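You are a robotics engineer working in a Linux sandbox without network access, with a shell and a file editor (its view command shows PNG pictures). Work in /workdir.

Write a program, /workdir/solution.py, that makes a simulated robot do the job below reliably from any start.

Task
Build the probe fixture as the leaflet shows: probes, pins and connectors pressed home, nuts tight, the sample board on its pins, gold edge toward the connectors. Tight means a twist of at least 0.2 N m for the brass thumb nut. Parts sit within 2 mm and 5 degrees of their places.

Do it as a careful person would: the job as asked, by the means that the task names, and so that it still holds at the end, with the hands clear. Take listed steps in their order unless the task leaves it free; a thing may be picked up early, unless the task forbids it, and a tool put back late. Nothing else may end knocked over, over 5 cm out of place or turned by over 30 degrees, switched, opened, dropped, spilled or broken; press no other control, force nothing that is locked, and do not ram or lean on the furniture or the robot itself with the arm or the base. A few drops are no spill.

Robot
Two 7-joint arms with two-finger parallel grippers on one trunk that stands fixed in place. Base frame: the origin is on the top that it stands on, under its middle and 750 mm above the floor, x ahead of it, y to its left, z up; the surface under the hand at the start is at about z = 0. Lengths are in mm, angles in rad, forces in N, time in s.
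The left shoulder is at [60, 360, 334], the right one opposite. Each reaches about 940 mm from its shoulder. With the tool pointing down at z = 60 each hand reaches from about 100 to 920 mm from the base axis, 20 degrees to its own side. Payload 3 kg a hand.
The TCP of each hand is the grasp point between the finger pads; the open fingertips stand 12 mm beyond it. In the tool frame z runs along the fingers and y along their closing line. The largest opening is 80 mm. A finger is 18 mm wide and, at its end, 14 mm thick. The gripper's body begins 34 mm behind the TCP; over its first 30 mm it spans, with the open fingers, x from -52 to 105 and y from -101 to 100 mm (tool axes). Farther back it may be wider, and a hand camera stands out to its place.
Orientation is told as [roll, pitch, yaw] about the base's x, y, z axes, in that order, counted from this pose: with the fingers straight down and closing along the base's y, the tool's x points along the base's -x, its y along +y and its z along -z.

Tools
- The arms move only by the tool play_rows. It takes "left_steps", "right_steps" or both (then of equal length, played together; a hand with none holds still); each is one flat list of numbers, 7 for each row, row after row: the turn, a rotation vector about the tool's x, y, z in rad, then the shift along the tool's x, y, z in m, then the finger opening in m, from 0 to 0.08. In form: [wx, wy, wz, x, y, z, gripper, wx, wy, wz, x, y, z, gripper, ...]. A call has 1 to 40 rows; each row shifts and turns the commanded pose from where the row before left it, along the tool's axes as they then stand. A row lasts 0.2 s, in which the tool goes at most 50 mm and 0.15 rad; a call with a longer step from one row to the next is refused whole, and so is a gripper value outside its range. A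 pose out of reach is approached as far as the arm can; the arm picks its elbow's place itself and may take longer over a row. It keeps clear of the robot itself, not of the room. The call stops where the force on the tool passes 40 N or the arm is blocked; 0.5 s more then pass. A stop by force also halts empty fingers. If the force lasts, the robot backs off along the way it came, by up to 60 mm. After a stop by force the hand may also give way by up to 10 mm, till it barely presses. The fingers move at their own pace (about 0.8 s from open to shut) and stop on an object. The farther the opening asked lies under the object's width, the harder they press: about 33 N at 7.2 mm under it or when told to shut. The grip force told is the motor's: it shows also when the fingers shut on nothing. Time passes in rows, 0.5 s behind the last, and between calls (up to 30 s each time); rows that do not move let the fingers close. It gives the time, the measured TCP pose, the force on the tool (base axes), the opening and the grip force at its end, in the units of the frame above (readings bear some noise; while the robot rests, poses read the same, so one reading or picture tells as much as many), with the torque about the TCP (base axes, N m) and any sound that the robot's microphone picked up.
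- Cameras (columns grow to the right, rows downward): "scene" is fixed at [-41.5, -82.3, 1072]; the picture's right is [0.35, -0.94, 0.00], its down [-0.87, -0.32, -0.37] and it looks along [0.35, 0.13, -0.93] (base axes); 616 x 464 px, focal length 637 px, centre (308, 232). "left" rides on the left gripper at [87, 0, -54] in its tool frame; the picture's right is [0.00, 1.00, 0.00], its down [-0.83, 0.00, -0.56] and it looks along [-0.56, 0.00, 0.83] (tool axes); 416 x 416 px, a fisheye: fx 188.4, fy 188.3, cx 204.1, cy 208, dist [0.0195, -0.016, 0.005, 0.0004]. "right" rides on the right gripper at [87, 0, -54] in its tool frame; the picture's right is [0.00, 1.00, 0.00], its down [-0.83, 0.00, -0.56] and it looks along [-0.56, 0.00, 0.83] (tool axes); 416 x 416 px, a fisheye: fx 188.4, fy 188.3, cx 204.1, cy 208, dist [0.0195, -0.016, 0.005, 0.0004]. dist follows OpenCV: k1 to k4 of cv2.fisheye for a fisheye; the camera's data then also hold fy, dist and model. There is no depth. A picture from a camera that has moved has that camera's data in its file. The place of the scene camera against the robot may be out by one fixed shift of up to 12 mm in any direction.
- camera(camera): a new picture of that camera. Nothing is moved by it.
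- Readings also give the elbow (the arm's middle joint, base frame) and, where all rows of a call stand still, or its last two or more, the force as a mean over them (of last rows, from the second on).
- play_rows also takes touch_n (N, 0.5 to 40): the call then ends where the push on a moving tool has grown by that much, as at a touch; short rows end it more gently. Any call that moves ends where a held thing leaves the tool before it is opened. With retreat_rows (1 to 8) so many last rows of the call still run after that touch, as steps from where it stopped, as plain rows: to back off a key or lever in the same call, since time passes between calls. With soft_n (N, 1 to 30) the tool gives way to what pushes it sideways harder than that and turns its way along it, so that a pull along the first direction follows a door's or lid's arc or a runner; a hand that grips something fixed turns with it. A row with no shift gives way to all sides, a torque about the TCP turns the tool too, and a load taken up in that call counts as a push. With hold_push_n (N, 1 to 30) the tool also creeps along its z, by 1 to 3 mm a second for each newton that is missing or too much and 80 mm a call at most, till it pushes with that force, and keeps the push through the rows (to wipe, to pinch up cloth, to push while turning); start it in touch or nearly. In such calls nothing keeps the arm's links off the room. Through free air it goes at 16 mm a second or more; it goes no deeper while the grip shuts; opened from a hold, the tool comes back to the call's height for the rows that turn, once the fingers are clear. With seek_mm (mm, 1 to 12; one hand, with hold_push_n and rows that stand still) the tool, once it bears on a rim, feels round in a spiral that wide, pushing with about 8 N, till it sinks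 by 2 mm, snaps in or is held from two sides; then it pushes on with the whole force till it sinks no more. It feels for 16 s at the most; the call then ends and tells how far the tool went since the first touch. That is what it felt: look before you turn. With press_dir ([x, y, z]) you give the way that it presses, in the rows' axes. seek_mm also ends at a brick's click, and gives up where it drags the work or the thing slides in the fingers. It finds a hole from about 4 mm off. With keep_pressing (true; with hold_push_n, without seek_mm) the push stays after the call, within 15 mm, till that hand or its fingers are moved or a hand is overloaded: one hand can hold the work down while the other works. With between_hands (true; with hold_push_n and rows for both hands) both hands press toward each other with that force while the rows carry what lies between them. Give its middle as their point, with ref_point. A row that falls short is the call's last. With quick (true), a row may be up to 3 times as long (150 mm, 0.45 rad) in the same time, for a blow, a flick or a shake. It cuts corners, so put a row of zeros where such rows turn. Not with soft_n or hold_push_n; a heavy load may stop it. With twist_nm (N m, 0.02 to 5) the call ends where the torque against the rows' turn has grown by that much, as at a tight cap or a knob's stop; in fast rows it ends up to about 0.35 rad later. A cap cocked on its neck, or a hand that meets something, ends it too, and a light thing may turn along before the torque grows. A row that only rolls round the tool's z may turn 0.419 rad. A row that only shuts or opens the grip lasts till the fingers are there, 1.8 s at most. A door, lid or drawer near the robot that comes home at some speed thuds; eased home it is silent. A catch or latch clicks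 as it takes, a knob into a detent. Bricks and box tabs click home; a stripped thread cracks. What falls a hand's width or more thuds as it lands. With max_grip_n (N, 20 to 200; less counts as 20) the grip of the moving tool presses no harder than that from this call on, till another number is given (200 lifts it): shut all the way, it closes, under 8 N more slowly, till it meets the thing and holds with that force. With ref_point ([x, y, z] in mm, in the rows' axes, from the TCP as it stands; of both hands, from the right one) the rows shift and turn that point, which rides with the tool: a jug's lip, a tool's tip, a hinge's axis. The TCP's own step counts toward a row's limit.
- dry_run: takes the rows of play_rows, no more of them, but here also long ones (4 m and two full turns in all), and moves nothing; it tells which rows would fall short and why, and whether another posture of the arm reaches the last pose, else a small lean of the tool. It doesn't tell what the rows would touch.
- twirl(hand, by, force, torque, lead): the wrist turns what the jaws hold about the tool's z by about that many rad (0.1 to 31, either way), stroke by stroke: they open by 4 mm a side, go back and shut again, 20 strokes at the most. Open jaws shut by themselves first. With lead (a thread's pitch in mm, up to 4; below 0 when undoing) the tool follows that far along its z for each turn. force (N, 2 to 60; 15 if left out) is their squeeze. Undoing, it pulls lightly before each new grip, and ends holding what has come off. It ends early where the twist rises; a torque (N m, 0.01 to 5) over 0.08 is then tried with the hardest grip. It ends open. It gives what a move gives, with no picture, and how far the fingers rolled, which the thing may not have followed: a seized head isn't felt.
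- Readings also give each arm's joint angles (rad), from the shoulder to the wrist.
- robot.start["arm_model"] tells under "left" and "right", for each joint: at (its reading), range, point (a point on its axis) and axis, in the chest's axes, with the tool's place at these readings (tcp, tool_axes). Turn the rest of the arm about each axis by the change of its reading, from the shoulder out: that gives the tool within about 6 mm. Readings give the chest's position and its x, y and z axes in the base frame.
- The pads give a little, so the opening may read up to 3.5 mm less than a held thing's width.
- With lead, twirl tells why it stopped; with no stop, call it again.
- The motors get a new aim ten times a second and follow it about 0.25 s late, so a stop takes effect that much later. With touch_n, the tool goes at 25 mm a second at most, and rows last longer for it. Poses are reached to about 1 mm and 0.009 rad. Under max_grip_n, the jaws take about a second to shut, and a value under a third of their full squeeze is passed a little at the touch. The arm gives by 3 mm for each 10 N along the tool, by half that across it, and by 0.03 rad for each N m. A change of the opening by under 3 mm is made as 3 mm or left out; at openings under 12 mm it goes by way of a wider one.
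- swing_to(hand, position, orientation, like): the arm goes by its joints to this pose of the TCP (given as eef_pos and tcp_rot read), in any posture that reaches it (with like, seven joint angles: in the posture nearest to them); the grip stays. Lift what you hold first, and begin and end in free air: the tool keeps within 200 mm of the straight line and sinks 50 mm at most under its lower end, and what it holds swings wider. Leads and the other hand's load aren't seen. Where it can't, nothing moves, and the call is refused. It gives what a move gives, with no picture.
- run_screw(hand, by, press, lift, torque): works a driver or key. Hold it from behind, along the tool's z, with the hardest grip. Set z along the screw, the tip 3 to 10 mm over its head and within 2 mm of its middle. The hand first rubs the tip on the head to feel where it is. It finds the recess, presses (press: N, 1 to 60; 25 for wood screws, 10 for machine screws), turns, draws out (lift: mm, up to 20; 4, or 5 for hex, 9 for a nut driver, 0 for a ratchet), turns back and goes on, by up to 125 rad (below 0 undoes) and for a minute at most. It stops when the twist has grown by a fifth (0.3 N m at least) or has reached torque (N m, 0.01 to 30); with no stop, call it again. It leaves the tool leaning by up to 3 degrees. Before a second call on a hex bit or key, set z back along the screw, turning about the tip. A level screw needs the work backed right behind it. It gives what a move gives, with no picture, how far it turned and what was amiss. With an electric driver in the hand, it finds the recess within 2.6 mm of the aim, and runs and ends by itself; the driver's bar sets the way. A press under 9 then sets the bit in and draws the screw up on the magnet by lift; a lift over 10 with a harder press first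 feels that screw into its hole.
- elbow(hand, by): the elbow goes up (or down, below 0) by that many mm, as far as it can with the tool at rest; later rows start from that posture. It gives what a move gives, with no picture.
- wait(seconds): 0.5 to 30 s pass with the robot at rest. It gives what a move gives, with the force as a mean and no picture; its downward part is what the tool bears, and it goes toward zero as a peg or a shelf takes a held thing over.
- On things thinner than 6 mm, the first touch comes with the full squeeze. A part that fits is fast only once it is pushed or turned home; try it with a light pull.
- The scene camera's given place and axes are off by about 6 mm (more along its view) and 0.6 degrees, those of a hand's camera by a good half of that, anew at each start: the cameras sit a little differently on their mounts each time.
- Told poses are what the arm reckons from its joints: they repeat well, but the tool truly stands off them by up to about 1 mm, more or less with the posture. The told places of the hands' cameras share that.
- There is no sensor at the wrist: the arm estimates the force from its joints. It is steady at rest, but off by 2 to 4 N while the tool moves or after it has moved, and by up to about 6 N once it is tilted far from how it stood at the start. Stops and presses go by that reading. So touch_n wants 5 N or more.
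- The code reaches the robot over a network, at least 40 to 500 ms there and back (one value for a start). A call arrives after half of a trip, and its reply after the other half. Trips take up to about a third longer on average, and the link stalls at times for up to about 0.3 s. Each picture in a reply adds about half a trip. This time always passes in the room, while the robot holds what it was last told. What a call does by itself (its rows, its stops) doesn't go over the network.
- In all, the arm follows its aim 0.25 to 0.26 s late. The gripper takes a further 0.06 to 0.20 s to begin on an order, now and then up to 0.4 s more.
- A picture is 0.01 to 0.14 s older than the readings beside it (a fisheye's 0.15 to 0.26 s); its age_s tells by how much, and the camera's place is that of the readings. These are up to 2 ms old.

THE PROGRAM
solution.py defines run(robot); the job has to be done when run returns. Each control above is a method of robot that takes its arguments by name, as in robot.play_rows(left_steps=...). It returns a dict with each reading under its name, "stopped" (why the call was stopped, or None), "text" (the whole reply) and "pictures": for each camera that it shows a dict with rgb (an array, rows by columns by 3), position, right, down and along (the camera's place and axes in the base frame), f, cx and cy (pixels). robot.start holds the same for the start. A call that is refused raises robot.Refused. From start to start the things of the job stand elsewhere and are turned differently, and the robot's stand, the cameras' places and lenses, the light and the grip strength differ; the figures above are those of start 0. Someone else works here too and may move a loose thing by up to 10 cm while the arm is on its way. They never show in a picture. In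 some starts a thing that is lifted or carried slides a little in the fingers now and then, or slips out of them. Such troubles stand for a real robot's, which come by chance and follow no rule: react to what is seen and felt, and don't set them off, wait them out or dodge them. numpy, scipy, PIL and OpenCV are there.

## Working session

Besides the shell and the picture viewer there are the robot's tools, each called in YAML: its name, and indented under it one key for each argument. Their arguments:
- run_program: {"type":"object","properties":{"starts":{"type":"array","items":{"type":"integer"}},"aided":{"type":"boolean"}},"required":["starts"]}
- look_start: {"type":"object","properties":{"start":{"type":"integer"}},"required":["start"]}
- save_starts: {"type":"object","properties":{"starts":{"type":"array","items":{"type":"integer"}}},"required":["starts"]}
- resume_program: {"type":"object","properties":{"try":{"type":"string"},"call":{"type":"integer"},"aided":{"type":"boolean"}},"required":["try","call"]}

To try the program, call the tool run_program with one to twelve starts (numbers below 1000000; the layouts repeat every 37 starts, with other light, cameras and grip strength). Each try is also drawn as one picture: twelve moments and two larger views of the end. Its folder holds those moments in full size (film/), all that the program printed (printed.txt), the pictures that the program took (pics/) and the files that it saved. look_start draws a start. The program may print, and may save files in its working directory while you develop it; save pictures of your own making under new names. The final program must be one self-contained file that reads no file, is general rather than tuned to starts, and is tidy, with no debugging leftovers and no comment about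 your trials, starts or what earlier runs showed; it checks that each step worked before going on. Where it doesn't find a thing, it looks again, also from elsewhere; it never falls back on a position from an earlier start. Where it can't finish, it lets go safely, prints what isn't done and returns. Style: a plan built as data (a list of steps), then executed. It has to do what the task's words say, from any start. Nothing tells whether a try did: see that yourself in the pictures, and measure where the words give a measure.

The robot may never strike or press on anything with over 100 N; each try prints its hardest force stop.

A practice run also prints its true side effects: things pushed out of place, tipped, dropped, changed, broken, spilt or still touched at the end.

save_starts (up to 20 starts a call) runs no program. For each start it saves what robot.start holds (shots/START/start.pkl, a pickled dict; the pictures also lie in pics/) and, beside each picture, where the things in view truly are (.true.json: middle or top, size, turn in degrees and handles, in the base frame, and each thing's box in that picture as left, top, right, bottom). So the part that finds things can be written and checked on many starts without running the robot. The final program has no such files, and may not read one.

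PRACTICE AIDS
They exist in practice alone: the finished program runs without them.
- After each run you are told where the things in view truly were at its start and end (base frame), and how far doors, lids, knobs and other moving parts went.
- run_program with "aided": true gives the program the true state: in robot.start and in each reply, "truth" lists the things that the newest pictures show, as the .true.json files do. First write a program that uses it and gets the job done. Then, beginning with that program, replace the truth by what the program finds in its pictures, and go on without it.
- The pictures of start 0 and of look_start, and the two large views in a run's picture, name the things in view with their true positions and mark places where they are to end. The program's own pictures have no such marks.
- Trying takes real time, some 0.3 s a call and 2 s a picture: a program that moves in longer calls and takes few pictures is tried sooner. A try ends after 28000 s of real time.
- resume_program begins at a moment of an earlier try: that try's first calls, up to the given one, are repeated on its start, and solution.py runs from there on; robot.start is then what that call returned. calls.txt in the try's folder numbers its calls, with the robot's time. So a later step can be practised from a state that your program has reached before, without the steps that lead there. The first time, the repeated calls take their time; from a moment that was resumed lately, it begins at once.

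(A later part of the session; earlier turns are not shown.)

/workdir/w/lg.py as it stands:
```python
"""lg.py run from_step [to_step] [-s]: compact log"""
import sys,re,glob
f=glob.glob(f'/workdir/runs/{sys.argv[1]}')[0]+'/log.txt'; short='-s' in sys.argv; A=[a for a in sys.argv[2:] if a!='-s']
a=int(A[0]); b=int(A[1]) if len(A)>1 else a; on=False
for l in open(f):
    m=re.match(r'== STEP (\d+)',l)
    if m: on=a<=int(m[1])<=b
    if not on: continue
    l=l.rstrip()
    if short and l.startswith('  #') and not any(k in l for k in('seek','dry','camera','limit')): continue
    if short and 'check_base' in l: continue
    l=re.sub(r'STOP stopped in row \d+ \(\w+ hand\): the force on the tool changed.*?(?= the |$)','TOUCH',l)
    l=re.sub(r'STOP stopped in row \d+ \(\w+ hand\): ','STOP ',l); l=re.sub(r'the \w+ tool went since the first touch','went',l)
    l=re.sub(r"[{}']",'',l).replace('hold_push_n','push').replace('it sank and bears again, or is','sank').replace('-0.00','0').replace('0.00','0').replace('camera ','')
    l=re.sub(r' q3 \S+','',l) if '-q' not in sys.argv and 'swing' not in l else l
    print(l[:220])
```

```bash
cd /workdir; python3 w/lg.py 024_start6 16 16 | head -120 | cut -c1-190
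```

```text
== STEP 16 the nut at (-86, -18) after call 386 at 761s
WAY 1.0 nut (334.6,-59.7,15.6) t0.0 y-10.9 | l c0.2 g0.0 w25 t0 z23 play13 | l c0.8 g0.0 w25 t0 z84 play7
  #387 764s l 1r  (290.7,118.2,159.7) (0.01,0,-0.15) F (2,-0,-0) Mz0.04 o37.7 g0 q7 0.13
  #388 766s l swing_to hand: left, position: [290.84949806470115, 118.94446634479989, 159.95183365614582], orientation: [020000000000000157, 029999999999998916, -0.15700000000000003], like: 
  #390 771s l 18r  (334.0,-59.3,78.2) (0,0,-1.76) F (1,-1,1) Mz0.16 o37.7 g0 q7 -0.52
  #391 771s left shot 88
   grasp: nut 0.70 (334.6,-59.6,15.6) t0.1 y-100.6
  #392 773s l 2r  (335.0,-59.3,56.1) (0,0,-1.76) F (0,-0,1) Mz0.30 o37.7 g0 q7 -0.48
  #393 776s l 5r touch_n: 6 (334.7,-59.6,23.5) (0,0,-1.76) F (0,-2,3) Mz0.28 o37.7 g0 q7 -0.44
  #394 777s l 1r  (334.6,-59.5,23.6) (0,0,-1.76) F (-0,-2,3) Mz0.28 o25.1 g33 q7 -0.44
  #395 779s l 4r  (334.3,-59.3,53.3) (0,0,-1.76) F (1,-1,-1) Mz0.15 o25.1 g33 q7 -0.48
  #397 784s l 17r  (386.5,187.9,159.5) (0,0,-0.41) F (-0,-1,1) Mz0.03 o25.1 g33 q7 -0.02
  #398 784s left shot 89
HOLD (386.6,187.8,151.4) t0.2 y-23.8 tcp in part (-0.1,0.0,15.8) lean (-0.0,0.0) best 0.53
   check_base: base 0.54 (300.0,182.9,41.4) t0.0 y171.2 TRUE (300,184,40) t0 y171
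  #399 786s l 3r  (387.2,187.3,103.6) (0,0,-0.42) F (2,0,1) Mz0.29 o25.1 g33 q7 0.07
  #400 786s left shot 90
HOLD (387.3,187.2,95.5) t0.1 y-23.9 tcp in part (-0.1,0.0,15.8) lean (-0.0,0.0) best 0.42
   check_base: base 0.50 (300.2,183.2,41.6) t0.0 y171.2 TRUE (300,184,40) t0 y171
  #401 788s l 3r  (387.1,187.4,98.3) (0,0,-0.42) F (1,-1,1) Mz0.24 o25.1 g34 q7 0.09
  #402 791s l 8r touch_n: 6 (388.7,187.7,93.1) (0,0,-0.41) F (3,2,0) Mz0.18 o24.8 g32 q7 0.11 TOUCH
  #403 794s l 9r  (386.9,188.6,92.5) (0,-0.01,2.86) F (-2,0,2) Mz0.21 o24.6 g33 q7 -2.88
  #404 795s l 7r touch_n: 6 (386.9,188.6,92.5) (0,-0.01,2.86) F (-1,0,2) Mz0.19 o24.6 g32 q7 -2.88 TOUCH
  #405 797s l 1r  (387.7,187.4,92.7) (0,-0.01,2.87) F (1,-1,0) Mz0.10 o31.6 g0 q7 -2.88
  #406 798s l 4r  (387.1,187.7,143.0) (0,-0.01,2.87) F (1,-0,-0) Mz-0.07 o31.6 g0 q7 -3.06
  #407 798s left shot 91
   check_base: base 0.50 (300.3,183.5,41.7) t0.0 y170.9 TRUE (300,184,40) t0 y171
   check_seat: nut 0.63 (388.3,188.2,85.2) t0.1 y-24.1
   check_seat: nut 0.63 (388.5,188.1,85.6) t0.1 y-24.1
   check_seat: nut 0.17 (388.0,187.9,94.1) t0.1 y-24.1
  #409 807s l 32r  (388.1,188.0,123.0) (-0.01,0,0.27) F (0,-1,1) Mz0.35 o34.6 g0 q7 0.35
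  #410 807s left shot 92
   check_base: base 0.52 (300.5,183.2,41.7) t0.0 y171.1 TRUE (300,184,40) t0 y171
  #411 810s l 5r touch_n: 6 (388.1,187.7,92.3) (-0.01,0,0.27) F (1,-0,2) Mz0.35 o34.6 g0 q7 0.37
  #412 812s l 4r  (388.0,187.7,92.3) (-0.01,0,0.27) F (1,-0,2) Mz0.35 o34.6 g0 q7 0.37
  #413 814s l 1r  (387.8,188.4,92.5) (-0.01,0,0.27) F (1,1,2) Mz0.36 o24.6 g33 q7 0.37
  #414 816s l 9r twist_nm: 0.3 (387.7,188.2,91.8) (0,0,-2.93) F (-3,5,4) Mz0.24 o24.6 g33 q7 -2.58
  #415 820s l 11r  (387.8,187.7,91.7) (-0.01,-0.01,0.27) F (0,-1,2) Mz0.08 o34.6 g0 q7 0.26
  #416 822s l 1r  (387.6,188.2,91.6) (0,-0.01,0.27) F (1,1,1) Mz0.20 o24.6 g33 q7 0.26
  #417 825s l 9r twist_nm: 0.3 (387.8,188.3,90.9) (0,0,-2.93) F (1,2,2) Mz0.18 o24.6 g33 q7 -2.58
  #418 828s l 11r  (387.9,187.5,91.2) (-0.01,0,0.27) F (0,-1,-1) Mz0.05 o34.6 g0 q7 0.25
  #419 830s l 1r  (387.9,188.5,90.8) (-0.01,0,0.27) F (1,3,2) Mz0.11 o24.8 g33 q7 0.24
  #420 834s l 9r twist_nm: 0.3 (387.4,188.3,90.0) (0,0,-2.94) F (-3,2,5) Mz0.02 o24.6 g33 q7 -2.62
  #421 838s l 11r  (387.7,187.0,89.9) (-0.01,0,0.27) F (0,-1,1) Mz0.10 o34.6 g0 q7 0.18
  #422 839s l 1r  (387.6,188.1,89.9) (0,0,0.27) F (-1,2,3) Mz-0.04 o24.8 g33 q7 0.18
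  #423 841s l 9r twist_nm: 0.3 (387.7,188.3,89.7) (0,-0.01,-0.65) F (0,0,0) Mz0.24 o24.8 g33 q7 -0.56 STOP the torque grew by the amount
  #424 844s l 11r  (388.1,187.9,90.2) (0,0.01,0.26) F (1,-0,0) Mz0.04 o34.8 g0 q7 0.16
  #425 846s l 1r  (388.1,188.3,90.1) (0.01,0.01,0.26) F (0,2,1) Mz0.05 o24.6 g33 q7 0.16
  #426 848s l 7r twist_nm: 0.23 (388.1,188.2,90.1) (0.01,0.01,-0.03) F (0,-0,3) Mz0.15 o24.6 g33 q7 -0.06 STOP the torque grew by the amount
  #427 850s l 4r  (388.1,188.1,90.0) (0.01,0.01,-0.33) F (0,-2,2) Mz0.03 o24.6 g33 q7 -0.30
  #428 851s l 1r  (388.1,188.1,90.0) (0.01,0.01,-0.33) F (0,-2,1) Mz0.05 o31.6 g0 q7 -0.30
  #429 853s l 4r  (387.8,188.8,139.6) (0.01,0.01,-0.33) F (-0,-0,0) Mz0.06 o31.6 g0 q7 -0.28
  #430 853s left shot 93
   check_base: base 0.51 (300.4,183.0,41.6) t0.0 y171.1 TRUE (300,184,40) t0 y171
   check_seat: nut 0.57 (388.5,187.9,80.9) t0.1 y171.1
   check_seat: nut 0.58 (388.3,188.0,81.2) t0.0 y171.1
   check_seat: nut 0.57 (388.1,188.1,81.6) t0.1 y171.1
  #431 855s l 1r  (388.2,188.2,159.8) (0.01,0,-0.33) F (1,0,0) Mz0.17 o79.8 g0 q7 -0.30
  #432 858s l swing_to hand: left, position: [388.0580691509249, 188.209326655198, 160.0], orientation: [04999999999999949, 06000000000000005, -0.32599999999999996], like: [0.482030987483692
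  #434 863s l 18r  (383.2,178.6,168.7) (0,0,-2.09) F (0,0,0) Mz0.14 o79.8 g0 q7 -1.64
  #435 863s left shot 94
   check_base: base 0.49 (300.2,183.6,41.8) t0.0 y171.0 TRUE (300,184,40) t0 y171
   check_seat: nut 0.34 (387.7,188.4,81.9) t0.1 y171.0
   check_seat: nut 0.35 (387.7,188.5,82.0) t0.1 y171.0
   check_seat: nut 0.35 (387.6,188.5,82.2) t0.2 y171.0
  #437 868s l 13r  (377.7,188.5,168.7) (0,0,-3.14) F (-0,-2,3) Mz0.17 o79.8 g0 q7 -2.65
  #438 868s left shot 95
   check_base: base 0.53 (300.4,183.8,41.7) t0.0 y170.9 TRUE (300,184,40) t0 y171
   check_seat: nut 0.41 (387.7,188.5,81.9) t0.2 y170.9
   check_seat: nut 0.41 (387.7,188.6,82.0) t0.2 y170.9
   check_seat: nut 0.41 (387.7,188.6,82.1) t0.2 y170.9
  #440 876s l 32r  (396.4,193.0,169.0) (0,0,0.52) F (0,2,1) Mz0.25 o79.8 g0 q7 0.81
  #441 876s left shot 96
MISHAP the nut doesnt sit on its seat
DO hunt
  #443 880s l 7r  (396.6,193.3,109.6) (0,0,0.52) F (-0,1,1) Mz0.21 o79.8 g0 q7 0.98
  #444 880s left shot 97
  #445 883s l 2r  (396.1,193.0,159.5) (0,0,0.52) F (1,0,-0) Mz0.13 o79.8 g0 q7 0.82
  #446 885s l swing_to hand: left, position: [396.8062239559601, 193.13128357650154, 159.85215386841864], orientation: [0.0, 0.0, 0.5235987755982988], like: [0.45963993762294475, -0.208, 0.0
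  #448 891s l 25r  (382.8,179.2,109.9) (0,0,-2.09) F (-0,0,1) Mz0.28 o79.8 g0 q7 -1.58
  #449 891s left shot 98
NOTE nut 0.50 (388.0,188.5,81.9) t0.0 y-125.9
WAY 4.8 nut (388.0,188.5,81.9) t0.0 y-125.9 | l c0.1 g0.0 w25 t0 z90 play13 | l c4.7 g0.0 w25 t0 z85 play7
  #451 902s l 11r  (388.6,188.5,144.8) (0,0,-1.41) F (0,0,2) Mz0.11 o37.8 g0 q7 -0.91
  #452 902s left shot 99
   grasp: nut 0.60 (387.6,188.3,82.0) t0.1 y-81.5
  #453 904s l 2r  (388.0,188.8,122.6) (0,0,-1.42) F (0,0,2) Mz0.22 o37.8 g0 q7 -0.93
  #454 907s l 5r touch_n: 6 (387.5,188.4,90.1) (0,0,-1.42) F (1,-0,2) Mz0.22 o37.8 g0 q7 -0.94
  #455 908s l 1r  (387.7,188.4,90.2) (0,0,-1.42) F (2,-1,2) Mz0.23 o24.8 g33 q7 -0.94
  #456 910s l 5r  (387.4,188.5,120.2) (0,0,-1.42) F (-0,0,2) Mz0.09 o0.0 g26 q7 -0.93 STOP the held thing left the tool;
MISHAP the nut slipped out of the fingers
DO hunt
  #458 914s l 11r  (382.1,179.3,110.0) (0,0,-2.09) F (0,-1,1) Mz0.19 o79.9 g0 q7 -1.57
  #459 914s left shot 100
  #461 920s l 19r  (396.5,183.0,110.2) (0,0,-0.52) F (0,0,2) Mz0.27 o79.9 g0 q7 -0.03
  #462 920s left shot 101
NOTE nut 0.53 (388.0,188.5,81.7) t0.0 y5.9
WAY 4.6 nut (388.0,188.5,81.7) t0.0 y5.9 | l c0.1 g0.0 w25 t0 z90 play13 | l c4.5 g0.0 w25 t0 z85 play7
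  #464 928s l 13r  (388.0,188.6,144.2) (0,0,-1.47) F (0,-0,1) Mz0.24 o38.0 g0 q7 -0.98
  #465 928s left shot 102
   grasp: nut 0.58 (387.5,188.8,81.8) t0.1 y95.5
  #466 930s l 2r  (387.4,188.7,123.2) (0,0,-1.48) F (1,-0,1) Mz0.10 o38.0 g0 q7 -0.99
  #467 933s l 5r touch_n: 6 (387.8,188.6,90.1) (0,0,-1.48) F (1,-1,2) Mz0.29 o38.0 g0 q7 -1.00
  #468 934s l 1r  (387.8,188.7,90.2) (0,0,-1.47) F (1,-1,3) Mz0.31 o24.6 g34 q7 -1.00
  #469 936s l 5r  (387.7,188.9,120.0) (0,0,-1.48) F (1,-2,2) Mz0.14 o0.0 g26 q7 -0.99 STOP the held thing left the tool;
MISHAP the nut slipped out of the fingers
DO hunt
  #471 939s l 7r  (387.6,178.1,110.0) (0,0,-1.57) F (-0,-1,1) Mz0.19 o80.0 g0 q7 -1.07
  #472 939s left shot 103
  #474 945s l 19r  (397.9,188.9,110.1) (0,0,0) F (-0,-2,3) Mz0.20 o80.0 g0 q7 0.47
  #475 945s left shot 104
NOTE nut 0.54 (387.9,189.0,82.2) t0.0 y-3.1
WAY 4.8 nut (387.9,189.0,82.2) t0.0 y-3.1 | l c0.1 g0.0 w25 t0 z90 play13 | l c4.7 g0.0 w25 t0 z85 play7
  #477 954s l 16r  (388.1,189.8,144.7) (0,0,-1.36) F (0,-0,3) Mz0.19 o38.4 g0 q7 -0.89
  #478 954s left shot 105
   grasp: nut 0.62 (387.7,189.7,82.3) t0.1 y-78.5
  #479 956s l 2r  (387.4,189.9,122.6) (0,0,-1.37) F (0,-0,1) Mz0.30 o38.4 g0 q7 -0.90
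  #480 958s l 5r touch_n: 6 (387.4,189.8,90.4) (0,0,-1.37) F (-1,0,2) Mz0.33 o38.4 g0 q7 -0.90
  #481 960s l 1r  (387.8,189.9,90.6) (0,0,-1.37) F (1,1,3) Mz0.29 o24.8 g33 q7 -0.90
  #482 962s l 5r  (387.7,190.1,120.6) (0,0,-1.37) F (0,-0,0) Mz0.08 o0.0 g23 q7 -0.90 STOP the held thing left the tool;Exception ignored on flushing sys.stdout:
BrokenPipeError: [Errno 32] Broken pipe
```

```bash
cd /workdir; ls runs/024_start6 runs/024_start6/film; python3 w/lg.py 024_start6 11 15 -s | cut -c1-190; cat w/sh.py
```

```text
runs/024_start6:
calls.txt
film
film.png
log.txt
pics
printed.txt
shots
solution.py
states

runs/024_start6/film:
00_0s.png
01_47s.png
02_108s.png
03_143s.png
04_211s.png
05_294s.png
06_407s.png
07_566s.png
08_788s.png
09_924s.png
10_1089s.png
11_1220s.png
== STEP 11 the spacer at (-86, -18) after call 246 at 460s
WAY 0.4 spacer (378.4,-84.7,22.4) t0.0 y-10.4 | r c0.2 g0.0 w17 t0 z35 play13 | r c0.2 g0.0 w17 t0 z62 play7
  #249 467s right shot 56
   grasp: spacer 0.43 (378.6,-85.5,22.3) t0.1 y64.9 TRUE (379,-85,22) t0 y110
  #256 479s right shot 57
HOLD (388.6,188.9,149.3) t0.2 y80.7 TRUE (389,189,148) t0 y126 tcp in part (-0.2,-0.1,26.4) lean (0.0,0.0) best 0.32
  #258 482s right shot 58
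HOLD (388.0,188.7,102.5) t0.2 y80.7 TRUE (389,189,102) t0 y126 tcp in part (-0.2,-0.2,26.3) lean (0.0,0.0) best 0.20
  #263 492s right shot 59
   check_seat: spacer 0.18 (388.0,188.8,50.0) t0.1 y81.1 TRUE (388,189,49) t0 y126
   check_seat: spacer 0.17 (388.0,188.6,51.1) t0.2 y81.1 TRUE (388,189,49) t0 y126
   check_seat: spacer 0.11 (387.9,188.7,56.4) t0.0 y81.1 TRUE (388,189,49) t0 y126
  #266 497s right shot 60
   check_seat: spacer 0.28 (388.1,189.1,49.2) t0.2 y81.0 TRUE (388,189,49) t0 y126
   check_seat: spacer 0.27 (388.1,189.0,50.0) t0.3 y81.0 TRUE (388,189,49) t0 y126
   check_seat: spacer 0.17 (388.0,189.1,56.4) t0.1 y81.0 TRUE (388,189,49) t0 y126
== STEP 12 the spacer at (86, 58) after call 266 at 497s
WAY 0.4 spacer (380.5,-9.8,22.5) t0.0 y-5.5 | r c0.2 g0.0 w17 t0 z35 play13 | r c0.2 g0.0 w17 t0 z62 play7
  #269 504s right shot 61
   grasp: spacer 0.38 (380.7,-10.5,22.5) t0.1 y38.9 TRUE (381,-10,22) t0 y-90
MISHAP the fingers didnt get hold of the spacer
DO hunt
  #277 516s right shot 62
  #280 522s right shot 63
NOTE spacer 0.49 (381.3,-9.8,21.6) t0.0 y-5.8 TRUE (381,-10,22) t0 y-90
WAY 1.0 spacer (381.3,-9.8,21.6) t0.0 y-5.8 | r c0.8 g0.0 w17 t0 z34 play13 | r c0.2 g0.0 w17 t0 z62 play7
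  #283 531s right shot 64
   grasp: spacer 0.49 (380.1,-9.8,21.7) t0.2 y-155.6 TRUE (381,-10,22) t0 y-90
MISHAP the fingers didnt get hold of the spacer
DO hunt
  #291 543s right shot 65
  #294 550s right shot 66
NOTE spacer 0.48 (380.9,-9.5,22.1) t0.0 y-2.8 TRUE (381,-10,22) t0 y-90
WAY 1.4 spacer (380.9,-9.5,22.1) t0.0 y-2.8 | r c1.2 g0.0 w17 t0 z35 play13 | r c0.2 g0.0 w17 t0 z62 play7
  #297 556s right shot 67
   grasp: spacer 0.44 (380.9,-10.0,22.2) t0.1 y87.5 TRUE (381,-10,22) t0 y-90
  #304 571s right shot 68
HOLD (206.2,139.9,147.3) t0.3 y81.3 TRUE (206,140,147) t0 y-97 tcp in part (-0.3,-0.0,27.5) lean (0.0,-0.0) best 0.36
  #306 573s right shot 69
HOLD (206.4,139.2,102.8) t0.3 y81.4 TRUE (207,139,103) t0 y-97 tcp in part (-0.3,-0.0,27.5) lean (0.0,0.0) best 0.30
  #311 583s right shot 70
   check_seat: spacer 0.39 (206.2,139.6,49.4) t0.0 y81.0 TRUE (206,139,49) t0 y-97
   check_seat: spacer 0.24 (206.4,139.6,53.8) t0.1 y81.0 TRUE (206,139,49) t0 y-97
   check_seat: spacer 0.17 (206.3,139.5,56.4) t0.0 y81.0 TRUE (206,139,49) t0 y-97
== STEP 13 the spacer at (86, -18) after call 311 at 583s
WAY 0.4 spacer (397.3,29.1,22.3) t0.0 y-7.5 | r c0.1 g0.0 w17 t0 z35 play13 | r c0.3 g0.0 w17 t0 z62 play7
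  #314 589s right shot 71
   grasp: spacer 0.03 (397.3,27.7,22.3) t0.0 y142.6 TRUE (369,24,22) t0 y103
MISHAP the spacer isnt where it was
DO hunt
  #317 593s right shot 72
  #322 604s right shot 73
NOTE spacer 0.49 (369.0,24.2,21.9) t0.0 y2.2 TRUE (369,24,22) t0 y103
WAY 1.2 spacer (369.0,24.2,21.9) t0.0 y2.2 | r c1.0 g0.0 w17 t0 z34 play13 | r c0.3 g0.0 w17 t0 z62 play7
  #325 613s right shot 74
   grasp: spacer 0.36 (368.5,24.4,21.9) t0.2 y136.6 TRUE (369,24,22) t0 y103
  #332 625s right shot 75
HOLD (218.2,214.2,147.6) t0.1 y111.1 TRUE (219,214,147) t0 y77 tcp in part (0.4,-0.0,27.0) lean (0.0,-0.0) best 0.43
  #334 628s right shot 76
HOLD (217.6,214.6,102.4) t0.2 y111.1 TRUE (218,214,102) t0 y77 tcp in part (0.3,-0.1,27.1) lean (-0.0,-0.0) best 0.27
  #339 638s right shot 77
   check_seat: spacer 0.27 (217.9,214.8,48.8) t0.1 y111.1 TRUE (218,215,49) t0 y77
   check_seat: spacer 0.22 (217.9,215.0,53.8) t0.1 y111.1 TRUE (218,215,49) t0 y77
   check_seat: spacer 0.18 (218.0,214.9,55.7) t0.1 y111.1 TRUE (218,215,49) t0 y77
== STEP 14 the spacer at (-86, 58) after call 339 at 638s
WAY 10.7 spacer (395.7,-154.8,8.8) t90.0 y93.1 | r c2.2 g3.0 w17 t0 z16 play13 | l c0.4 g0.7 w17 t0 z65 play7 HANDOVER
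  #342 674s right shot 78
   grasp: spacer 0.66 (395.9,-154.2,8.8) t90.1 y93.1 TRUE (396,-155,8) t90 y3
DO hand_over
  #349 686s right shot 79
HOLD (349.8,11.3,260.8) t45.0 y-90.3 TRUE (350,11,260) t135 y-35 tcp in part (7.5,0.1,5.8) lean (0.0,90.0) best 0.23
  #352 694s left shot 80
  #361 715s left shot 81
HOLD (377.1,114.1,144.7) t0.5 y95.6 TRUE (377,114,144) t179 y-39 tcp in part (0.3,-0.0,30.0) lean (0.0,-0.0) best 0.55
  #363 717s left shot 82
HOLD (375.3,114.2,101.9) t0.2 y96.1 TRUE (376,114,101) t180 y-38 tcp in part (0.4,-0.1,29.9) lean (0.0,-0.0) best 0.47
  #368 727s left shot 83
   check_seat: spacer 0.63 (375.7,113.3,49.0) t0.1 y96.3 TRUE (376,114,49) t180 y-38
   check_seat: spacer 0.37 (375.7,113.3,52.9) t0.1 y96.3 TRUE (376,114,49) t180 y-38
   check_seat: spacer 0.27 (375.7,113.3,56.5) t0.0 y96.3 TRUE (376,114,49) t180 y-38
== STEP 15 the plate at (0, 20) after call 368 at 727s
WAY 1.4 plate (417.2,542.3,25.9) t7.7 y-20.3 | l c0.6 g0.0 w10 t8 z38 play13 | l c0.8 g0.0 w10 t0 z83 play7
  #371 734s left shot 84
   grasp: plate 0.71 (417.1,542.8,25.9) t7.8 y159.7 TRUE (417,543,25) t8 y-20
  #378 746s left shot 85
HOLD (310.0,252.8,150.2) t0.2 y171.4 TRUE (310,253,149) t0 y-9 tcp in part (-0.2,45.0,19.3) lean (-0.1,0.2) best 0.68
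  #381 751s left shot 86
HOLD (297.2,163.8,112.9) t0.2 y170.9 TRUE (297,164,111) t0 y-9 tcp in part (-0.2,45.0,19.2) lean (-0.2,0.3) best 0.68
  #386 761s left shot 87
   check_seat: plate 0.62 (296.6,163.2,73.7) t0.1 y171.2 TRUE (297,163,73) t0 y-9
   check_seat: plate 0.62 (296.6,163.2,73.7) t0.1 y171.2 TRUE (297,163,73) t0 y-9
   check_seat: plate 0.29 (296.5,163.4,77.8) t0.5 y171.1 TRUE (297,163,73) t0 y-9
"""sh.py run:shot[:x,y,z[:size]] ... overlay of all known things"""
from dv import *
ims=[]
for a in sys.argv[1:]:
    a=a.split(':'); s=load(a[0],int(a[1])); T=[t for t in s.things if t.score>0]
    c=None if len(a)<3 else np.array(eval(a[2]),float); size=int(a[3]) if len(a)>3 else 80
    ims.append(overlay(s.view,[(t.shape,t.pose) for t in T if t.kind.name not in('leaflet',)] if '-n' not in a else [],c,size=size,scale=1.7 if c is None else 350/size,others=T,label=f'{a[0]} {a[1]}'))
montage(ims,2 if len(ims)<5 else 3)
```

```bash
cd /workdir; python3 w/lg.py 024_start24 19 19 -q | cut -c1-200 | grep -v "11r  \|check_base" | head -70
```

```text
== STEP 19 the nut at (-86, 58) after call 546 at 1100s
WAY 8.4 nut (455.3,-211.3,12.4) t48.2 y-0.9 | r c1.8 g3.2 w25 t3 z21 play13 | r c3.4 g3.2 w25 t45 z88 play7
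  #547 1113s cpu6 l 29r  (257.4,739.9,341.8) (0.01,0,0) F (-1,-1,0) Mz-0.16 o31.6 g0 q7 -0.76 q3 -0.78
  #548 1114s r 1r  (258.5,-740.4,340.2) (0,0,0) F (-0,1,0) Mz0.09 o37.6 g0 q7 -0.85 q3 -0.63
  #549 1116s r swing_to hand: right, position: [259.2620634759666, -739.8177324217047, 340.10886621085234], orientation: [0.0, 0.0, 0.0], like: [-1.087436523460428, -0.459, -0.0, 2.429, -0.295, 1.107,
  #551 1121s r 20r  (464.0,-211.3,76.1) (0,0.06,-0.01) F (1,2,-0) Mz0.03 o37.6 g0 q7 0.65 q3 0.65
  #552 1121s right shot 97
   grasp: nut 0.48 (456.1,-212.3,12.4) t48.0 y179.5
  #553 1123s r 2r  (463.5,-212.1,53.9) (0,0.05,-0.01) F (-1,1,2) Mz0.06 o37.6 g0 q7 0.74 q3 0.59
  #554 1126s r 5r touch_n: 6 (462.2,-212.2,20.8) (0,0.05,-0.01) F (-1,2,0) Mz0.17 o37.6 g0 q7 0.83 q3 0.46
  #555 1127s r 1r  (462.2,-212.2,20.7) (0,0.05,-0.01) F (-1,2,0) Mz0.18 o25.1 g31 q7 0.83 q3 0.46
  #556 1128s r 4r  (462.2,-212.2,51.0) (0,0.05,-0.01) F (-1,1,-1) Mz-0.13 o25.1 g31 q7 0.74 q3 0.57
  #558 1137s r 37r  (155.9,139.0,160.3) (0,-0.79,-2.87) F (0,-1,-1) Mz-0.11 o25.1 g31 q7 -1.96 q3 1.21
  #559 1137s right shot 98
HOLD (153.9,138.4,150.4) t0.2 y15.8 tcp in part (2.1,0.0,17.6) lean (0.0,45.0) best 0.51
  #560 1140s r 3r  (156.6,139.5,106.3) (0,-0.79,-2.87) F (-0,2,1) Mz0.23 o25.1 g31 q7 -1.98 q3 1.11
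  #561 1140s right shot 99
HOLD (154.6,138.8,96.4) t0.2 y15.8 tcp in part (2.1,0.1,17.5) lean (0.0,45.0) best 0.52
  #562 1142s r 3r  (156.7,139.4,100.0) (0,-0.79,-2.86) F (0,1,-0) Mz0.08 o25.1 g31 q7 -1.99 q3 1.10
  #563 1144s r 8r touch_n: 6 (156.9,139.2,94.6) (0,-0.79,-2.86) F (-1,1,3) Mz0.19 o25.1 g31 q7 -2.00 q3 1.09 TOUCH
  #564 1148s r 19r  (155.3,132.2,94.9) (0,-0.79,2.25) F (-6,-13,2) Mz0.05 o24.6 g30 q7 -0.27 q3 1.05 STOP the force on the tool passed
MISHAP the right arm was stopped on its way
  #565 1150s r 2r  (158.4,135.3,160.0) (-0.01,-0.79,2.24) F (-2,1,-0) Mz-0.23 o0.0 g24 q7 -0.34 q3 1.25 STOP the held thing left the tool;
MISHAP the nut slipped out of the fingers
DO hunt
  #566 1152s r 1r  (158.5,135.4,160.0) (-0.01,-0.79,2.25) F (-1,1,-1) Mz-0.23 o79.4 g0 q7 -0.34 q3 1.25
  #567 1154s r swing_to hand: right, position: [158.4, 135.3, 160.0], orientation: [-0.01100000000000012, -0.7850000000000001, 2.244], like: [1.3744881451572235, 1.155, 0.0, 2.494, -1.288, 0.272, -0.8
  #569 1158s r 13r  (152.1,145.5,109.8) (0,0,2.09) F (-1,-0,2) Mz0.05 o79.4 g0 q7 -0.38 q3 0.69
  #570 1158s right shot 100
  #571 1160s r 2r  (151.8,145.4,159.4) (0,0,2.09) F (-2,3,-1) Mz-0.03 o79.4 g0 q7 -0.49 q3 0.81
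  #572 1162s r swing_to hand: right, position: [151.93455395474513, 145.8721190000562, 160.0], orientation: [0.0, 0.0, 2.0943951023931953], like: [1.3908322177070072, 0.253, 0.0, 2.342, -0.3, 0.642, -
  #574 1166s r 14r  (146.8,137.4,110.0) (0,0,3.14) F (-1,2,0) Mz0.08 o79.4 g0 q7 -1.62 q3 0.28
  #575 1166s right shot 101
NOTE nut 0.53 (152.4,145.2,84.8) t0.0 y0.9
WAY 5.9 nut (152.4,145.2,84.8) t0.0 y0.9 | r c0.0 g0.0 w25 t0 z93 play13 | r c5.8 g0.0 w25 t0 z85 play7
  #577 1174s r 14r  (152.1,145.0,147.6) (0,0,2.11) F (-1,1,2) Mz0.12 o38.4 g0 q7 -0.68 q3 0.17
  #578 1174s right shot 102
   grasp: nut 0.58 (152.8,145.0,84.9) t0.1 y121.2
  #579 1176s r 2r  (152.4,145.0,125.4) (0,0,2.11) F (-1,1,1) Mz0.05 o38.4 g0 q7 -0.67 q3 0.16
  #580 1178s r 5r touch_n: 6 (152.4,145.2,92.3) (0,0,2.11) F (-1,0,2) Mz0.14 o38.4 g0 q7 -0.65 q3 0.15
  #581 1180s r 1r  (152.7,145.2,92.5) (0,0,2.11) F (-0,0,2) Mz0.16 o24.8 g31 q7 -0.65 q3 0.15
  #582 1181s r 5r  (152.3,141.3,113.7) (0.01,0.01,2.11) F (-2,-2,-19) Mz-0.17 o24.3 g30 q7 -0.66 q3 0.17
  #584 1183s r 13r  (152.8,144.8,168.9) (0,-0.01,2.11) F (-0,2,-0) Mz-0.10 o0.0 g22 q7 -0.69 q3 0.20 STOP the held thing left the tool;
MISHAP the nut slipped out of the fingers
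DO hunt
  #586 1186s r 7r  (148.0,153.2,109.8) (0,0,2.09) F (-0,2,1) Mz0.02 o79.4 g0 q7 -0.61 q3 0.18
  #587 1186s right shot 103
  #589 1191s r 15r  (142.4,144.5,109.7) (0,0,3.14) F (-1,2,1) Mz0.15 o79.4 g0 q7 -1.62 q3 0.28
  #590 1191s right shot 104
NOTE nut 0.54 (150.2,145.7,84.8) t0.0 y-2.8
WAY 5.8 nut (150.2,145.7,84.8) t0.0 y-2.8 | r c0.1 g0.0 w25 t0 z93 play13 | r c5.8 g0.0 w25 t0 z85 play7
  #592 1199s r 12r  (150.2,145.5,147.0) (0,0,2.31) F (-1,0,2) Mz0.12 o38.4 g0 q7 -0.85 q3 0.25
  #593 1199s right shot 105
   grasp: nut 0.58 (150.2,145.9,84.9) t0.1 y132.4
  #594 1201s r 2r  (150.1,146.1,125.6) (0,0,2.31) F (-1,2,1) Mz0.10 o38.4 g0 q7 -0.84 q3 0.24
  #595 1203s r 5r touch_n: 6 (150.3,146.0,92.4) (0,0,2.31) F (-1,1,0) Mz0.06 o38.4 g0 q7 -0.81 q3 0.22
  #596 1205s r 1r  (150.3,145.9,92.5) (0,0,2.31) F (-2,0,0) Mz0.05 o25.1 g31 q7 -0.81 q3 0.22
  #597 1206s r 4r  (150.4,146.3,123.4) (0,-0.01,2.31) F (-1,1,-0) Mz-0.02 o0.0 g22 q7 -0.83 q3 0.25 STOP the held thing left the tool;
MISHAP the nut slipped out of the fingers
DO hunt
  #599 1209s r 8r  (145.1,155.6,110.3) (0,0,2.10) F (-1,1,0) Mz0.04 o79.6 g0 q7 -0.58 q3 0.24
  #600 1209s right shot 106
  #602 1214s r 15r  (140.0,146.1,110.7) (0,0,3.14) F (-1,1,-1) Mz0.05 o79.6 g0 q7 -1.58 q3 0.33
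  #603 1214s right shot 107
NOTE nut 0.57 (147.4,146.6,85.2) t0.0 y0.7
WAY 4.3 nut (147.4,146.6,85.2) t0.0 y0.7 | r c0.1 g0.0 w25 t0 z93 play13 | r c4.2 g0.0 w25 t0 z85 play7
  #605 1221s r 12r  (146.9,146.9,148.0) (0,0,2.37) F (-2,1,1) Mz0.09 o38.4 g0 q7 -0.89 q3 0.30
  #606 1221s right shot 108
   grasp: nut 0.58 (147.6,146.5,85.2) t0.0 y135.2
  #607 1223s r 2r  (147.2,146.5,126.0) (0,0,2.36) F (-1,0,2) Mz0.08 o38.4 g0 q7 -0.86 q3 0.29
```

```bash
cd /workdir; python3 w/lg.py 024_start9 18 18 -q | cut -c1-200 | grep -v "check_base" | head -64
```

```text
== STEP 18 the nut at (86, -18) after call 777 at 1916s
WAY 1.4 nut (339.6,-201.5,15.2) t0.0 y6.5 | r c0.6 g0.0 w25 t0 z23 play13 | r c0.8 g0.0 w25 t0 z85 play7
  #779 1923s r 15r  (339.3,-201.4,78.8) (0,0,1.42) F (1,1,0) Mz-0.07 o38.0 g0 q7 -0.90 q3 0.15
  #780 1923s right shot 131
   grasp: nut 0.78 (339.6,-201.8,15.3) t0.1 y81.4
  #781 1926s r 2r  (339.4,-201.5,56.6) (0,0,1.42) F (-2,2,1) Mz0.02 o38.0 g0 q7 -0.81 q3 0.10
  #782 1928s r 5r touch_n: 6 (339.4,-201.6,23.8) (0,0,1.42) F (-1,1,-0) Mz-0.05 o38.0 g0 q7 -0.76 q3 -0.02
  #783 1930s r 1r  (339.3,-201.6,23.6) (0,0,1.42) F (-1,1,-0) Mz-0.06 o25.1 g28 q7 -0.76 q3 -0.02
  #784 1932s r 4r  (339.5,-202.2,53.7) (0,0,1.42) F (-1,1,-1) Mz-0.24 o25.1 g28 q7 -0.79 q3 0.10
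  #786 1934s r 16r  (337.6,-192.0,160.0) (0,0,1.47) F (0,1,-0) Mz-0.08 o0.0 g22 q7 -1.03 q3 0.21 STOP the held thing left the tool;
MISHAP the nut slipped out of the fingers
DO hunt
  #788 1938s r 7r  (337.6,-181.5,110.1) (0.01,0,1.57) F (0,1,2) Mz-0.08 o79.9 g0 q7 -1.06 q3 0.23
  #789 1938s right shot 132
  #791 1944s r 19r  (347.9,-191.1,110.0) (0,0,0) F (-1,-0,0) Mz0.11 o79.9 g0 q7 0.39 q3 0.52
  #792 1944s right shot 133
NOTE nut 0.53 (308.1,-189.5,11.6) t0.0 y-6.2
WAY 1.9 nut (308.1,-189.5,11.6) t0.0 y-6.2 | l c0.6 g0.9 w25 t0 z23 play13 | l c0.4 g0.9 w25 t0 z89 play7
  #793 1954s cpu3 r 25r  (260.2,-739.8,341.0) (0,0,0) F (-3,2,2) Mz-0.09 o79.9 g0 q7 -0.92 q3 -0.48
  #795 1963s l 35r  (306.6,-189.9,77.3) (0,0,-1.94) F (-1,0,1) Mz0.14 o38.0 g0 q7 -0.54 q3 0.41
  #796 1963s left shot 134
   grasp: nut 0.52 (307.5,-188.7,11.5) t0.2 y69.1
  #797 1966s l 2r  (307.5,-189.2,55.8) (0,0,-1.94) F (-2,0,1) Mz0.28 o38.0 g0 q7 -0.52 q3 0.38
  #798 1968s l 5r touch_n: 6 (307.3,-189.1,23.3) (0,0,-1.94) F (-2,0,0) Mz0.27 o38.0 g0 q7 -0.49 q3 0.35
  #799 1970s l 1r  (307.4,-189.0,23.5) (0,0,-1.94) F (-1,0,1) Mz0.29 o25.1 g28 q7 -0.49 q3 0.35
  #800 1972s l 4r  (307.2,-188.8,53.0) (0,0,-1.94) F (-1,0,0) Mz0.26 o25.1 g28 q7 -0.51 q3 0.38
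  #802 1974s l 16r  (307.9,-188.1,159.8) (0,0,-1.94) F (-1,1,-0) Mz0.16 o0.0 g21 q7 -0.59 q3 0.49 STOP the held thing left the tool;
MISHAP the nut slipped out of the fingers
DO hunt
  #804 1978s l 8r  (302.7,-197.1,109.9) (0,0,-2.09) F (-1,1,1) Mz0.31 o79.9 g0 q7 -0.68 q3 0.47
  #805 1978s left shot 135
  #807 1985s l 19r  (317.0,-193.4,110.0) (0,0.01,-0.53) F (-1,1,1) Mz0.16 o79.9 g0 q7 0.73 q3 0.24
  #808 1985s left shot 136
NOTE nut 0.68 (268.8,-157.9,16.1) t0.0 y-6.2
WAY 1.0 nut (268.8,-157.9,16.1) t0.0 y-6.2 | l c0.3 g0.0 w25 t0 z24 play13 | l c0.7 g0.0 w25 t0 z85 play7
  #810 1995s l 23r  (268.9,-157.8,79.6) (0,0,-2.73) F (-2,0,0) Mz0.13 o37.6 g0 q7 -1.19 q3 0.54
  #811 1995s left shot 137
   grasp: nut 0.67 (268.6,-157.2,16.2) t0.2 y23.4
  #812 1998s l 2r  (268.0,-157.1,56.9) (0,0,-2.74) F (-0,1,0) Mz0.08 o37.6 g0 q7 -1.19 q3 0.49
  #813 2000s l 5r touch_n: 6 (268.2,-156.7,24.7) (0,0,-2.74) F (-1,0,1) Mz0.22 o37.6 g0 q7 -1.15 q3 0.44
  #814 2002s l 1r  (268.2,-156.7,24.8) (0,0,-2.74) F (-2,0,2) Mz0.23 o24.8 g28 q7 -1.15 q3 0.44
  #815 2004s l 4r  (268.7,-157.2,54.4) (0,0,-2.74) F (-2,1,0) Mz0.18 o24.8 g28 q7 -1.18 q3 0.49
  #817 2010s l 21r  (295.6,28.7,160.0) (0,0,-0.79) F (-0,0,0) Mz0.37 o24.8 g28 q7 0.09 q3 0.52
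  #818 2010s left shot 138
HOLD (295.4,28.9,151.1) t0.1 y135.0 tcp in part (-0.3,-0.0,16.6) lean (-0.0,0.0) best 0.58
  #819 2013s l 3r  (294.7,27.6,105.1) (0,0,-0.79) F (-1,1,0) Mz0.29 o24.8 g28 q7 0.26 q3 0.51
  #820 2013s left shot 139
HOLD (294.4,27.8,96.2) t0.1 y134.9 tcp in part (-0.3,-0.1,16.6) lean (-0.0,-0.0) best 0.49
  #821 2016s l 3r  (294.9,28.4,99.5) (0,0,-0.79) F (-2,1,0) Mz0.23 o24.8 g28 q7 0.28 q3 0.50
  #822 2018s l 8r touch_n: 6 (295.3,29.1,94.6) (0,0,-0.79) F (-0,0,1) Mz0.27 o24.8 g28 q7 0.29 q3 0.48 TOUCH
  #823 2023s l 8r push: 6, seek_mm: 3 (295.3,29.1,94.5) (0,0,-0.79) F (-0,-0,1) Mz0.22 o24.8 g27 q7 0.29 q3 0.48 STOP sank went: [0.0, 0.0, -0.1]
  #824 2026s l 9r  (295.4,29.1,93.9) (0,0.01,2.29) F (1,-1,0) Mz0.13 o24.8 g27 q7 -2.66 q3 0.96
  #825 2027s l 6r touch_n: 6 (295.4,29.1,93.9) (0,0.01,2.30) F (1,-2,1) Mz0.11 o24.8 g28 q7 -2.66 q3 0.95 TOUCH
  #826 2029s l 1r  (294.4,29.6,94.0) (0,0,2.29) F (-1,1,1) Mz0.21 o31.7 g0 q7 -2.67 q3 0.96
  #827 2031s l 4r  (294.4,29.5,144.2) (0,0,2.29) F (-1,2,1) Mz0.08 o31.7 g0 q7 -3.25 q3 1.25
  #828 2031s left shot 140
   check_seat: nut 0.65 (295.1,29.1,84.2) t0.2 y134.6
   check_seat: nut 0.66 (295.3,29.0,84.6) t0.2 y134.6
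   check_seat: nut 0.22 (294.5,29.4,93.8) t0.1 y134.6
  #829 2034s l 1r  (295.0,29.2,160.0) (0,0,2.29) F (-1,-0,1) Mz0.09 o34.6 g0 q7 -3.32 q3 1.17
  #830 2037s l swing_to hand: left, position: [295.11554175305434, 29.213783298778257, 160.0], orientation: [003014033736470356, 06491473014019755, 2.2957841276314745], like: [0.953074291651554, -0.21
  #832 2045s l 32r  (295.3,29.1,122.7) (0,-0.01,-0.26) F (0,0,-0) Mz0.42 o34.6 g0 q7 0.72 q3 0.57
  #833 2045s left shot 141
  #834 2048s l 5r touch_n: 6 (295.8,28.4,92.1) (0,-0.01,-0.26) F (-0,1,1) Mz0.21 o34.6 g0 q7 0.86 q3 0.51
```

```bash
cd /workdir; python3 w/lg.py 024_start3 0 0 -s | grep -v "shot" | cut -c1-150 | tail -32; python3 w/lg.py 024_start3 14 14 -q | cut -c1-330 | head -14
```

```text
NOTE blue probe 0.49 (243.6,-110.4,31.7) t0.0 y-89.7 TRUE (243,-110,32) t0 y-90
NOTE blue probe 0.46 (289.3,-110.3,31.8) t0.0 y-93.6 TRUE (289,-110,32) t0 y-90
NOTE pin 0.47 (243.4,-210.7,37.1) t0.0 y-90.2 TRUE (243,-210,38) t0 y-90
NOTE pin 0.44 (289.6,-210.4,37.0) t0.0 y-91.3 TRUE (289,-210,38) t0 y-90
NOTE green connector 0.53 (427.8,-180.5,26.1) t0.0 y-89.8
NOTE nut 0.69 (335.5,-60.5,15.5) t0.0 y-14.1
NOTE nut 0.63 (335.8,-210.4,15.3) t0.0 y31.8
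NOTE nut 0.61 (335.6,-160.4,15.2) t0.0 y38.2
NOTE nut 0.53 (335.4,-110.2,15.1) t0.0 y2.6
NOTE spacer 0.49 (448.1,-224.4,23.4) t0.0 y10.9 TRUE (447,-225,22) t0 y169
NOTE spacer 0.48 (408.8,-222.2,23.0) t0.0 y-1.4 TRUE (408,-222,22) t0 y178
NOTE spacer 0.72 (468.9,-114.4,10.2) t90.0 y0.1 TRUE (468,-115,8) t90 y90
DO look_closer
  #61 138s dry right hand would fall short: row 5, 6, 7, 8, 9, 10 (row 5: the arm would meet the robots body; short by 62.0 mm and 0.192 rad; no clear
  #62 138s dry right hand would fall short: row 5, 6, 7, 8, 9, 10 (row 5: the arm would meet the robots body; short by 64.0 mm and 0.14 rad; no clear 
  #63 138s dry right hand would fall short: row 5, 6, 7, 8, 9, 10, 11, 12 (row 5: the arm would meet the robots body; short by 8.0 mm and 0.035 rad; n
  #64 138s dry right hand would fall short: row 5, 6, 7, 8, 9, 10 (row 5: joint 2, 4 at its end (1 is at the shoulder); short by 28.0 mm and 0.035 rad
  #65 138s dry right hand would fall short: row 5, 6, 7, 8, 9, 10 (row 5: the arm would meet the robots body; short by 75.0 mm and 0.227 rad; no clear
  #66 138s dry right hand would fall short: row 5, 6, 7, 8, 9, 10 (row 5: the arm would meet the robots body; short by 73.0 mm and 0.209 rad; no clear
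  #67 138s dry right hand would fall short: row 5, 6, 7, 8, 9, 10 (row 5: joint 4 at its end (1 is at the shoulder); short by 75.0 mm and 0.157 rad; n
  #68 138s dry right hand would fall short: row 5, 6, 7, 8, 9, 10 (row 5: joint 4 at its end (1 is at the shoulder); short by 75.0 mm and 0.157 rad; n
  #69 138s dry right hand would fall short: row 5, 6, 7, 8, 9, 10 (row 5: the arm would meet the robots body; short by 62.0 mm and 0.192 rad; no clear
  #70 138s dry right hand would fall short: row 5, 6, 7, 8, 9, 10 (row 5: the arm would meet the robots body; short by 64.0 mm and 0.14 rad; no clear 
  #71 138s dry right hand would fall short: row 5, 6, 7, 8, 9, 10, 11, 12 (row 5: the arm would meet the robots body; short by 8.0 mm and 0.035 rad; n
  #72 138s dry right hand would fall short: row 5, 6, 7, 8, 9, 10 (row 5: joint 2, 4 at its end (1 is at the shoulder); short by 28.0 mm and 0.035 rad
  #73 138s dry right hand would fall short: row 5, 6, 7, 8, 9, 10 (row 5: the arm would meet the robots body; short by 75.0 mm and 0.227 rad; no clear
  #74 138s dry right hand would fall short: row 5, 6, 7, 8, 9, 10 (row 5: the arm would meet the robots body; short by 73.0 mm and 0.209 rad; no clear
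  #75 138s dry right hand would fall short: row 5, 6, 7, 8, 9, 10 (row 5: joint 4 at its end (1 is at the shoulder); short by 75.0 mm and 0.157 rad; n
  #76 138s dry right hand would fall short: row 5, 6, 7, 8, 9, 10 (row 5: joint 4 at its end (1 is at the shoulder); short by 75.0 mm and 0.157 rad; n
NOTE spacer 0.54 (60.4,-288.5,19.3) t0.0 y-0.0 TRUE (408,-222,22) t0 y178
DO look_closer
NOTE grey connector 0.41 (392.6,-114.6,20.8) t0.0 y84.9 TRUE (392,-114,21) t0 y85
== STEP 14 the spacer at (-86, 58) after call 339 at 770s
WAY 23.0 spacer (60.4,-288.5,19.3) t0.0 y-0.0 | l c6.0 g0.0SNATCH w18 t41 z37 play4 | RELAY
  #340 800s cpu20 r 35r  (259.8,-739.7,339.8) (0,0,0) F (-1,0,0) Mz-0.15 o23.0 g0 q7 -0.79 q3 -0.74
  #341 800s dry left hand would fall short: row 10, 11, 12 (row 10: the arm would meet the robots body; short by 116.0 mm and 0.227 rad; no clear posture reaches the last pose from here)
MISHAP the left arm doesnt reach the place in that posture
WAY 27.3 spacer (60.4,-288.5,19.3) t0.0 y-0.0 | l c10.3 g0.0SNATCH w19 t41 z37 play4 | RELAY
  #342 800s cpu21 dry left hand would fall short: row 8, 9, 10, 11, 12 (row 8: joint 4 at its end (1 is at the shoulder); short by 56.0 mm and 0.157 rad; no clear posture reaches the last pose from here)
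MISHAP the left arm doesnt reach the place in that posture
WAY 26.6 spacer (60.4,-288.5,19.3) t0.0 y-0.0 | r c9.6 g0.0SNATCH w19 t53 z22 play4 | RELAY
  #343 847s cpu21 r 1r  (259.8,-739.6,339.8) (0,0,0) F (-1,0,0) Mz-0.16 o23.0 g0 q7 -0.79 q3 -0.74
  #344 850s r swing_to hand: right, position: [260.1, -740.0, 339.8], orientation: [0.0, 0.0, 0.0], like: [-1.0863183977578734, -0.501, -0.0, 2.419, -0.367, 1.134, -1.086318397757874] (259.9,-740.2,340.2) (-0.01,0,0) F (
  #345 850s dry right hand would fall short: row 4, 5, 6, 7, 8, 9 (row 4: joint 2, 4 at its end (1 is at the shoulder); short by 55.0 mm and 0.175 rad; no clear posture reaches the last pose from here)
MISHAP the right arm doesnt reach the place in that posture
WAY 32.6 spacer (60.4,-288.5,19.3) t0.0 y-0.0 | r c15.6 g0.0SNATCH w21 t53 z34 play4 | RELAY
```

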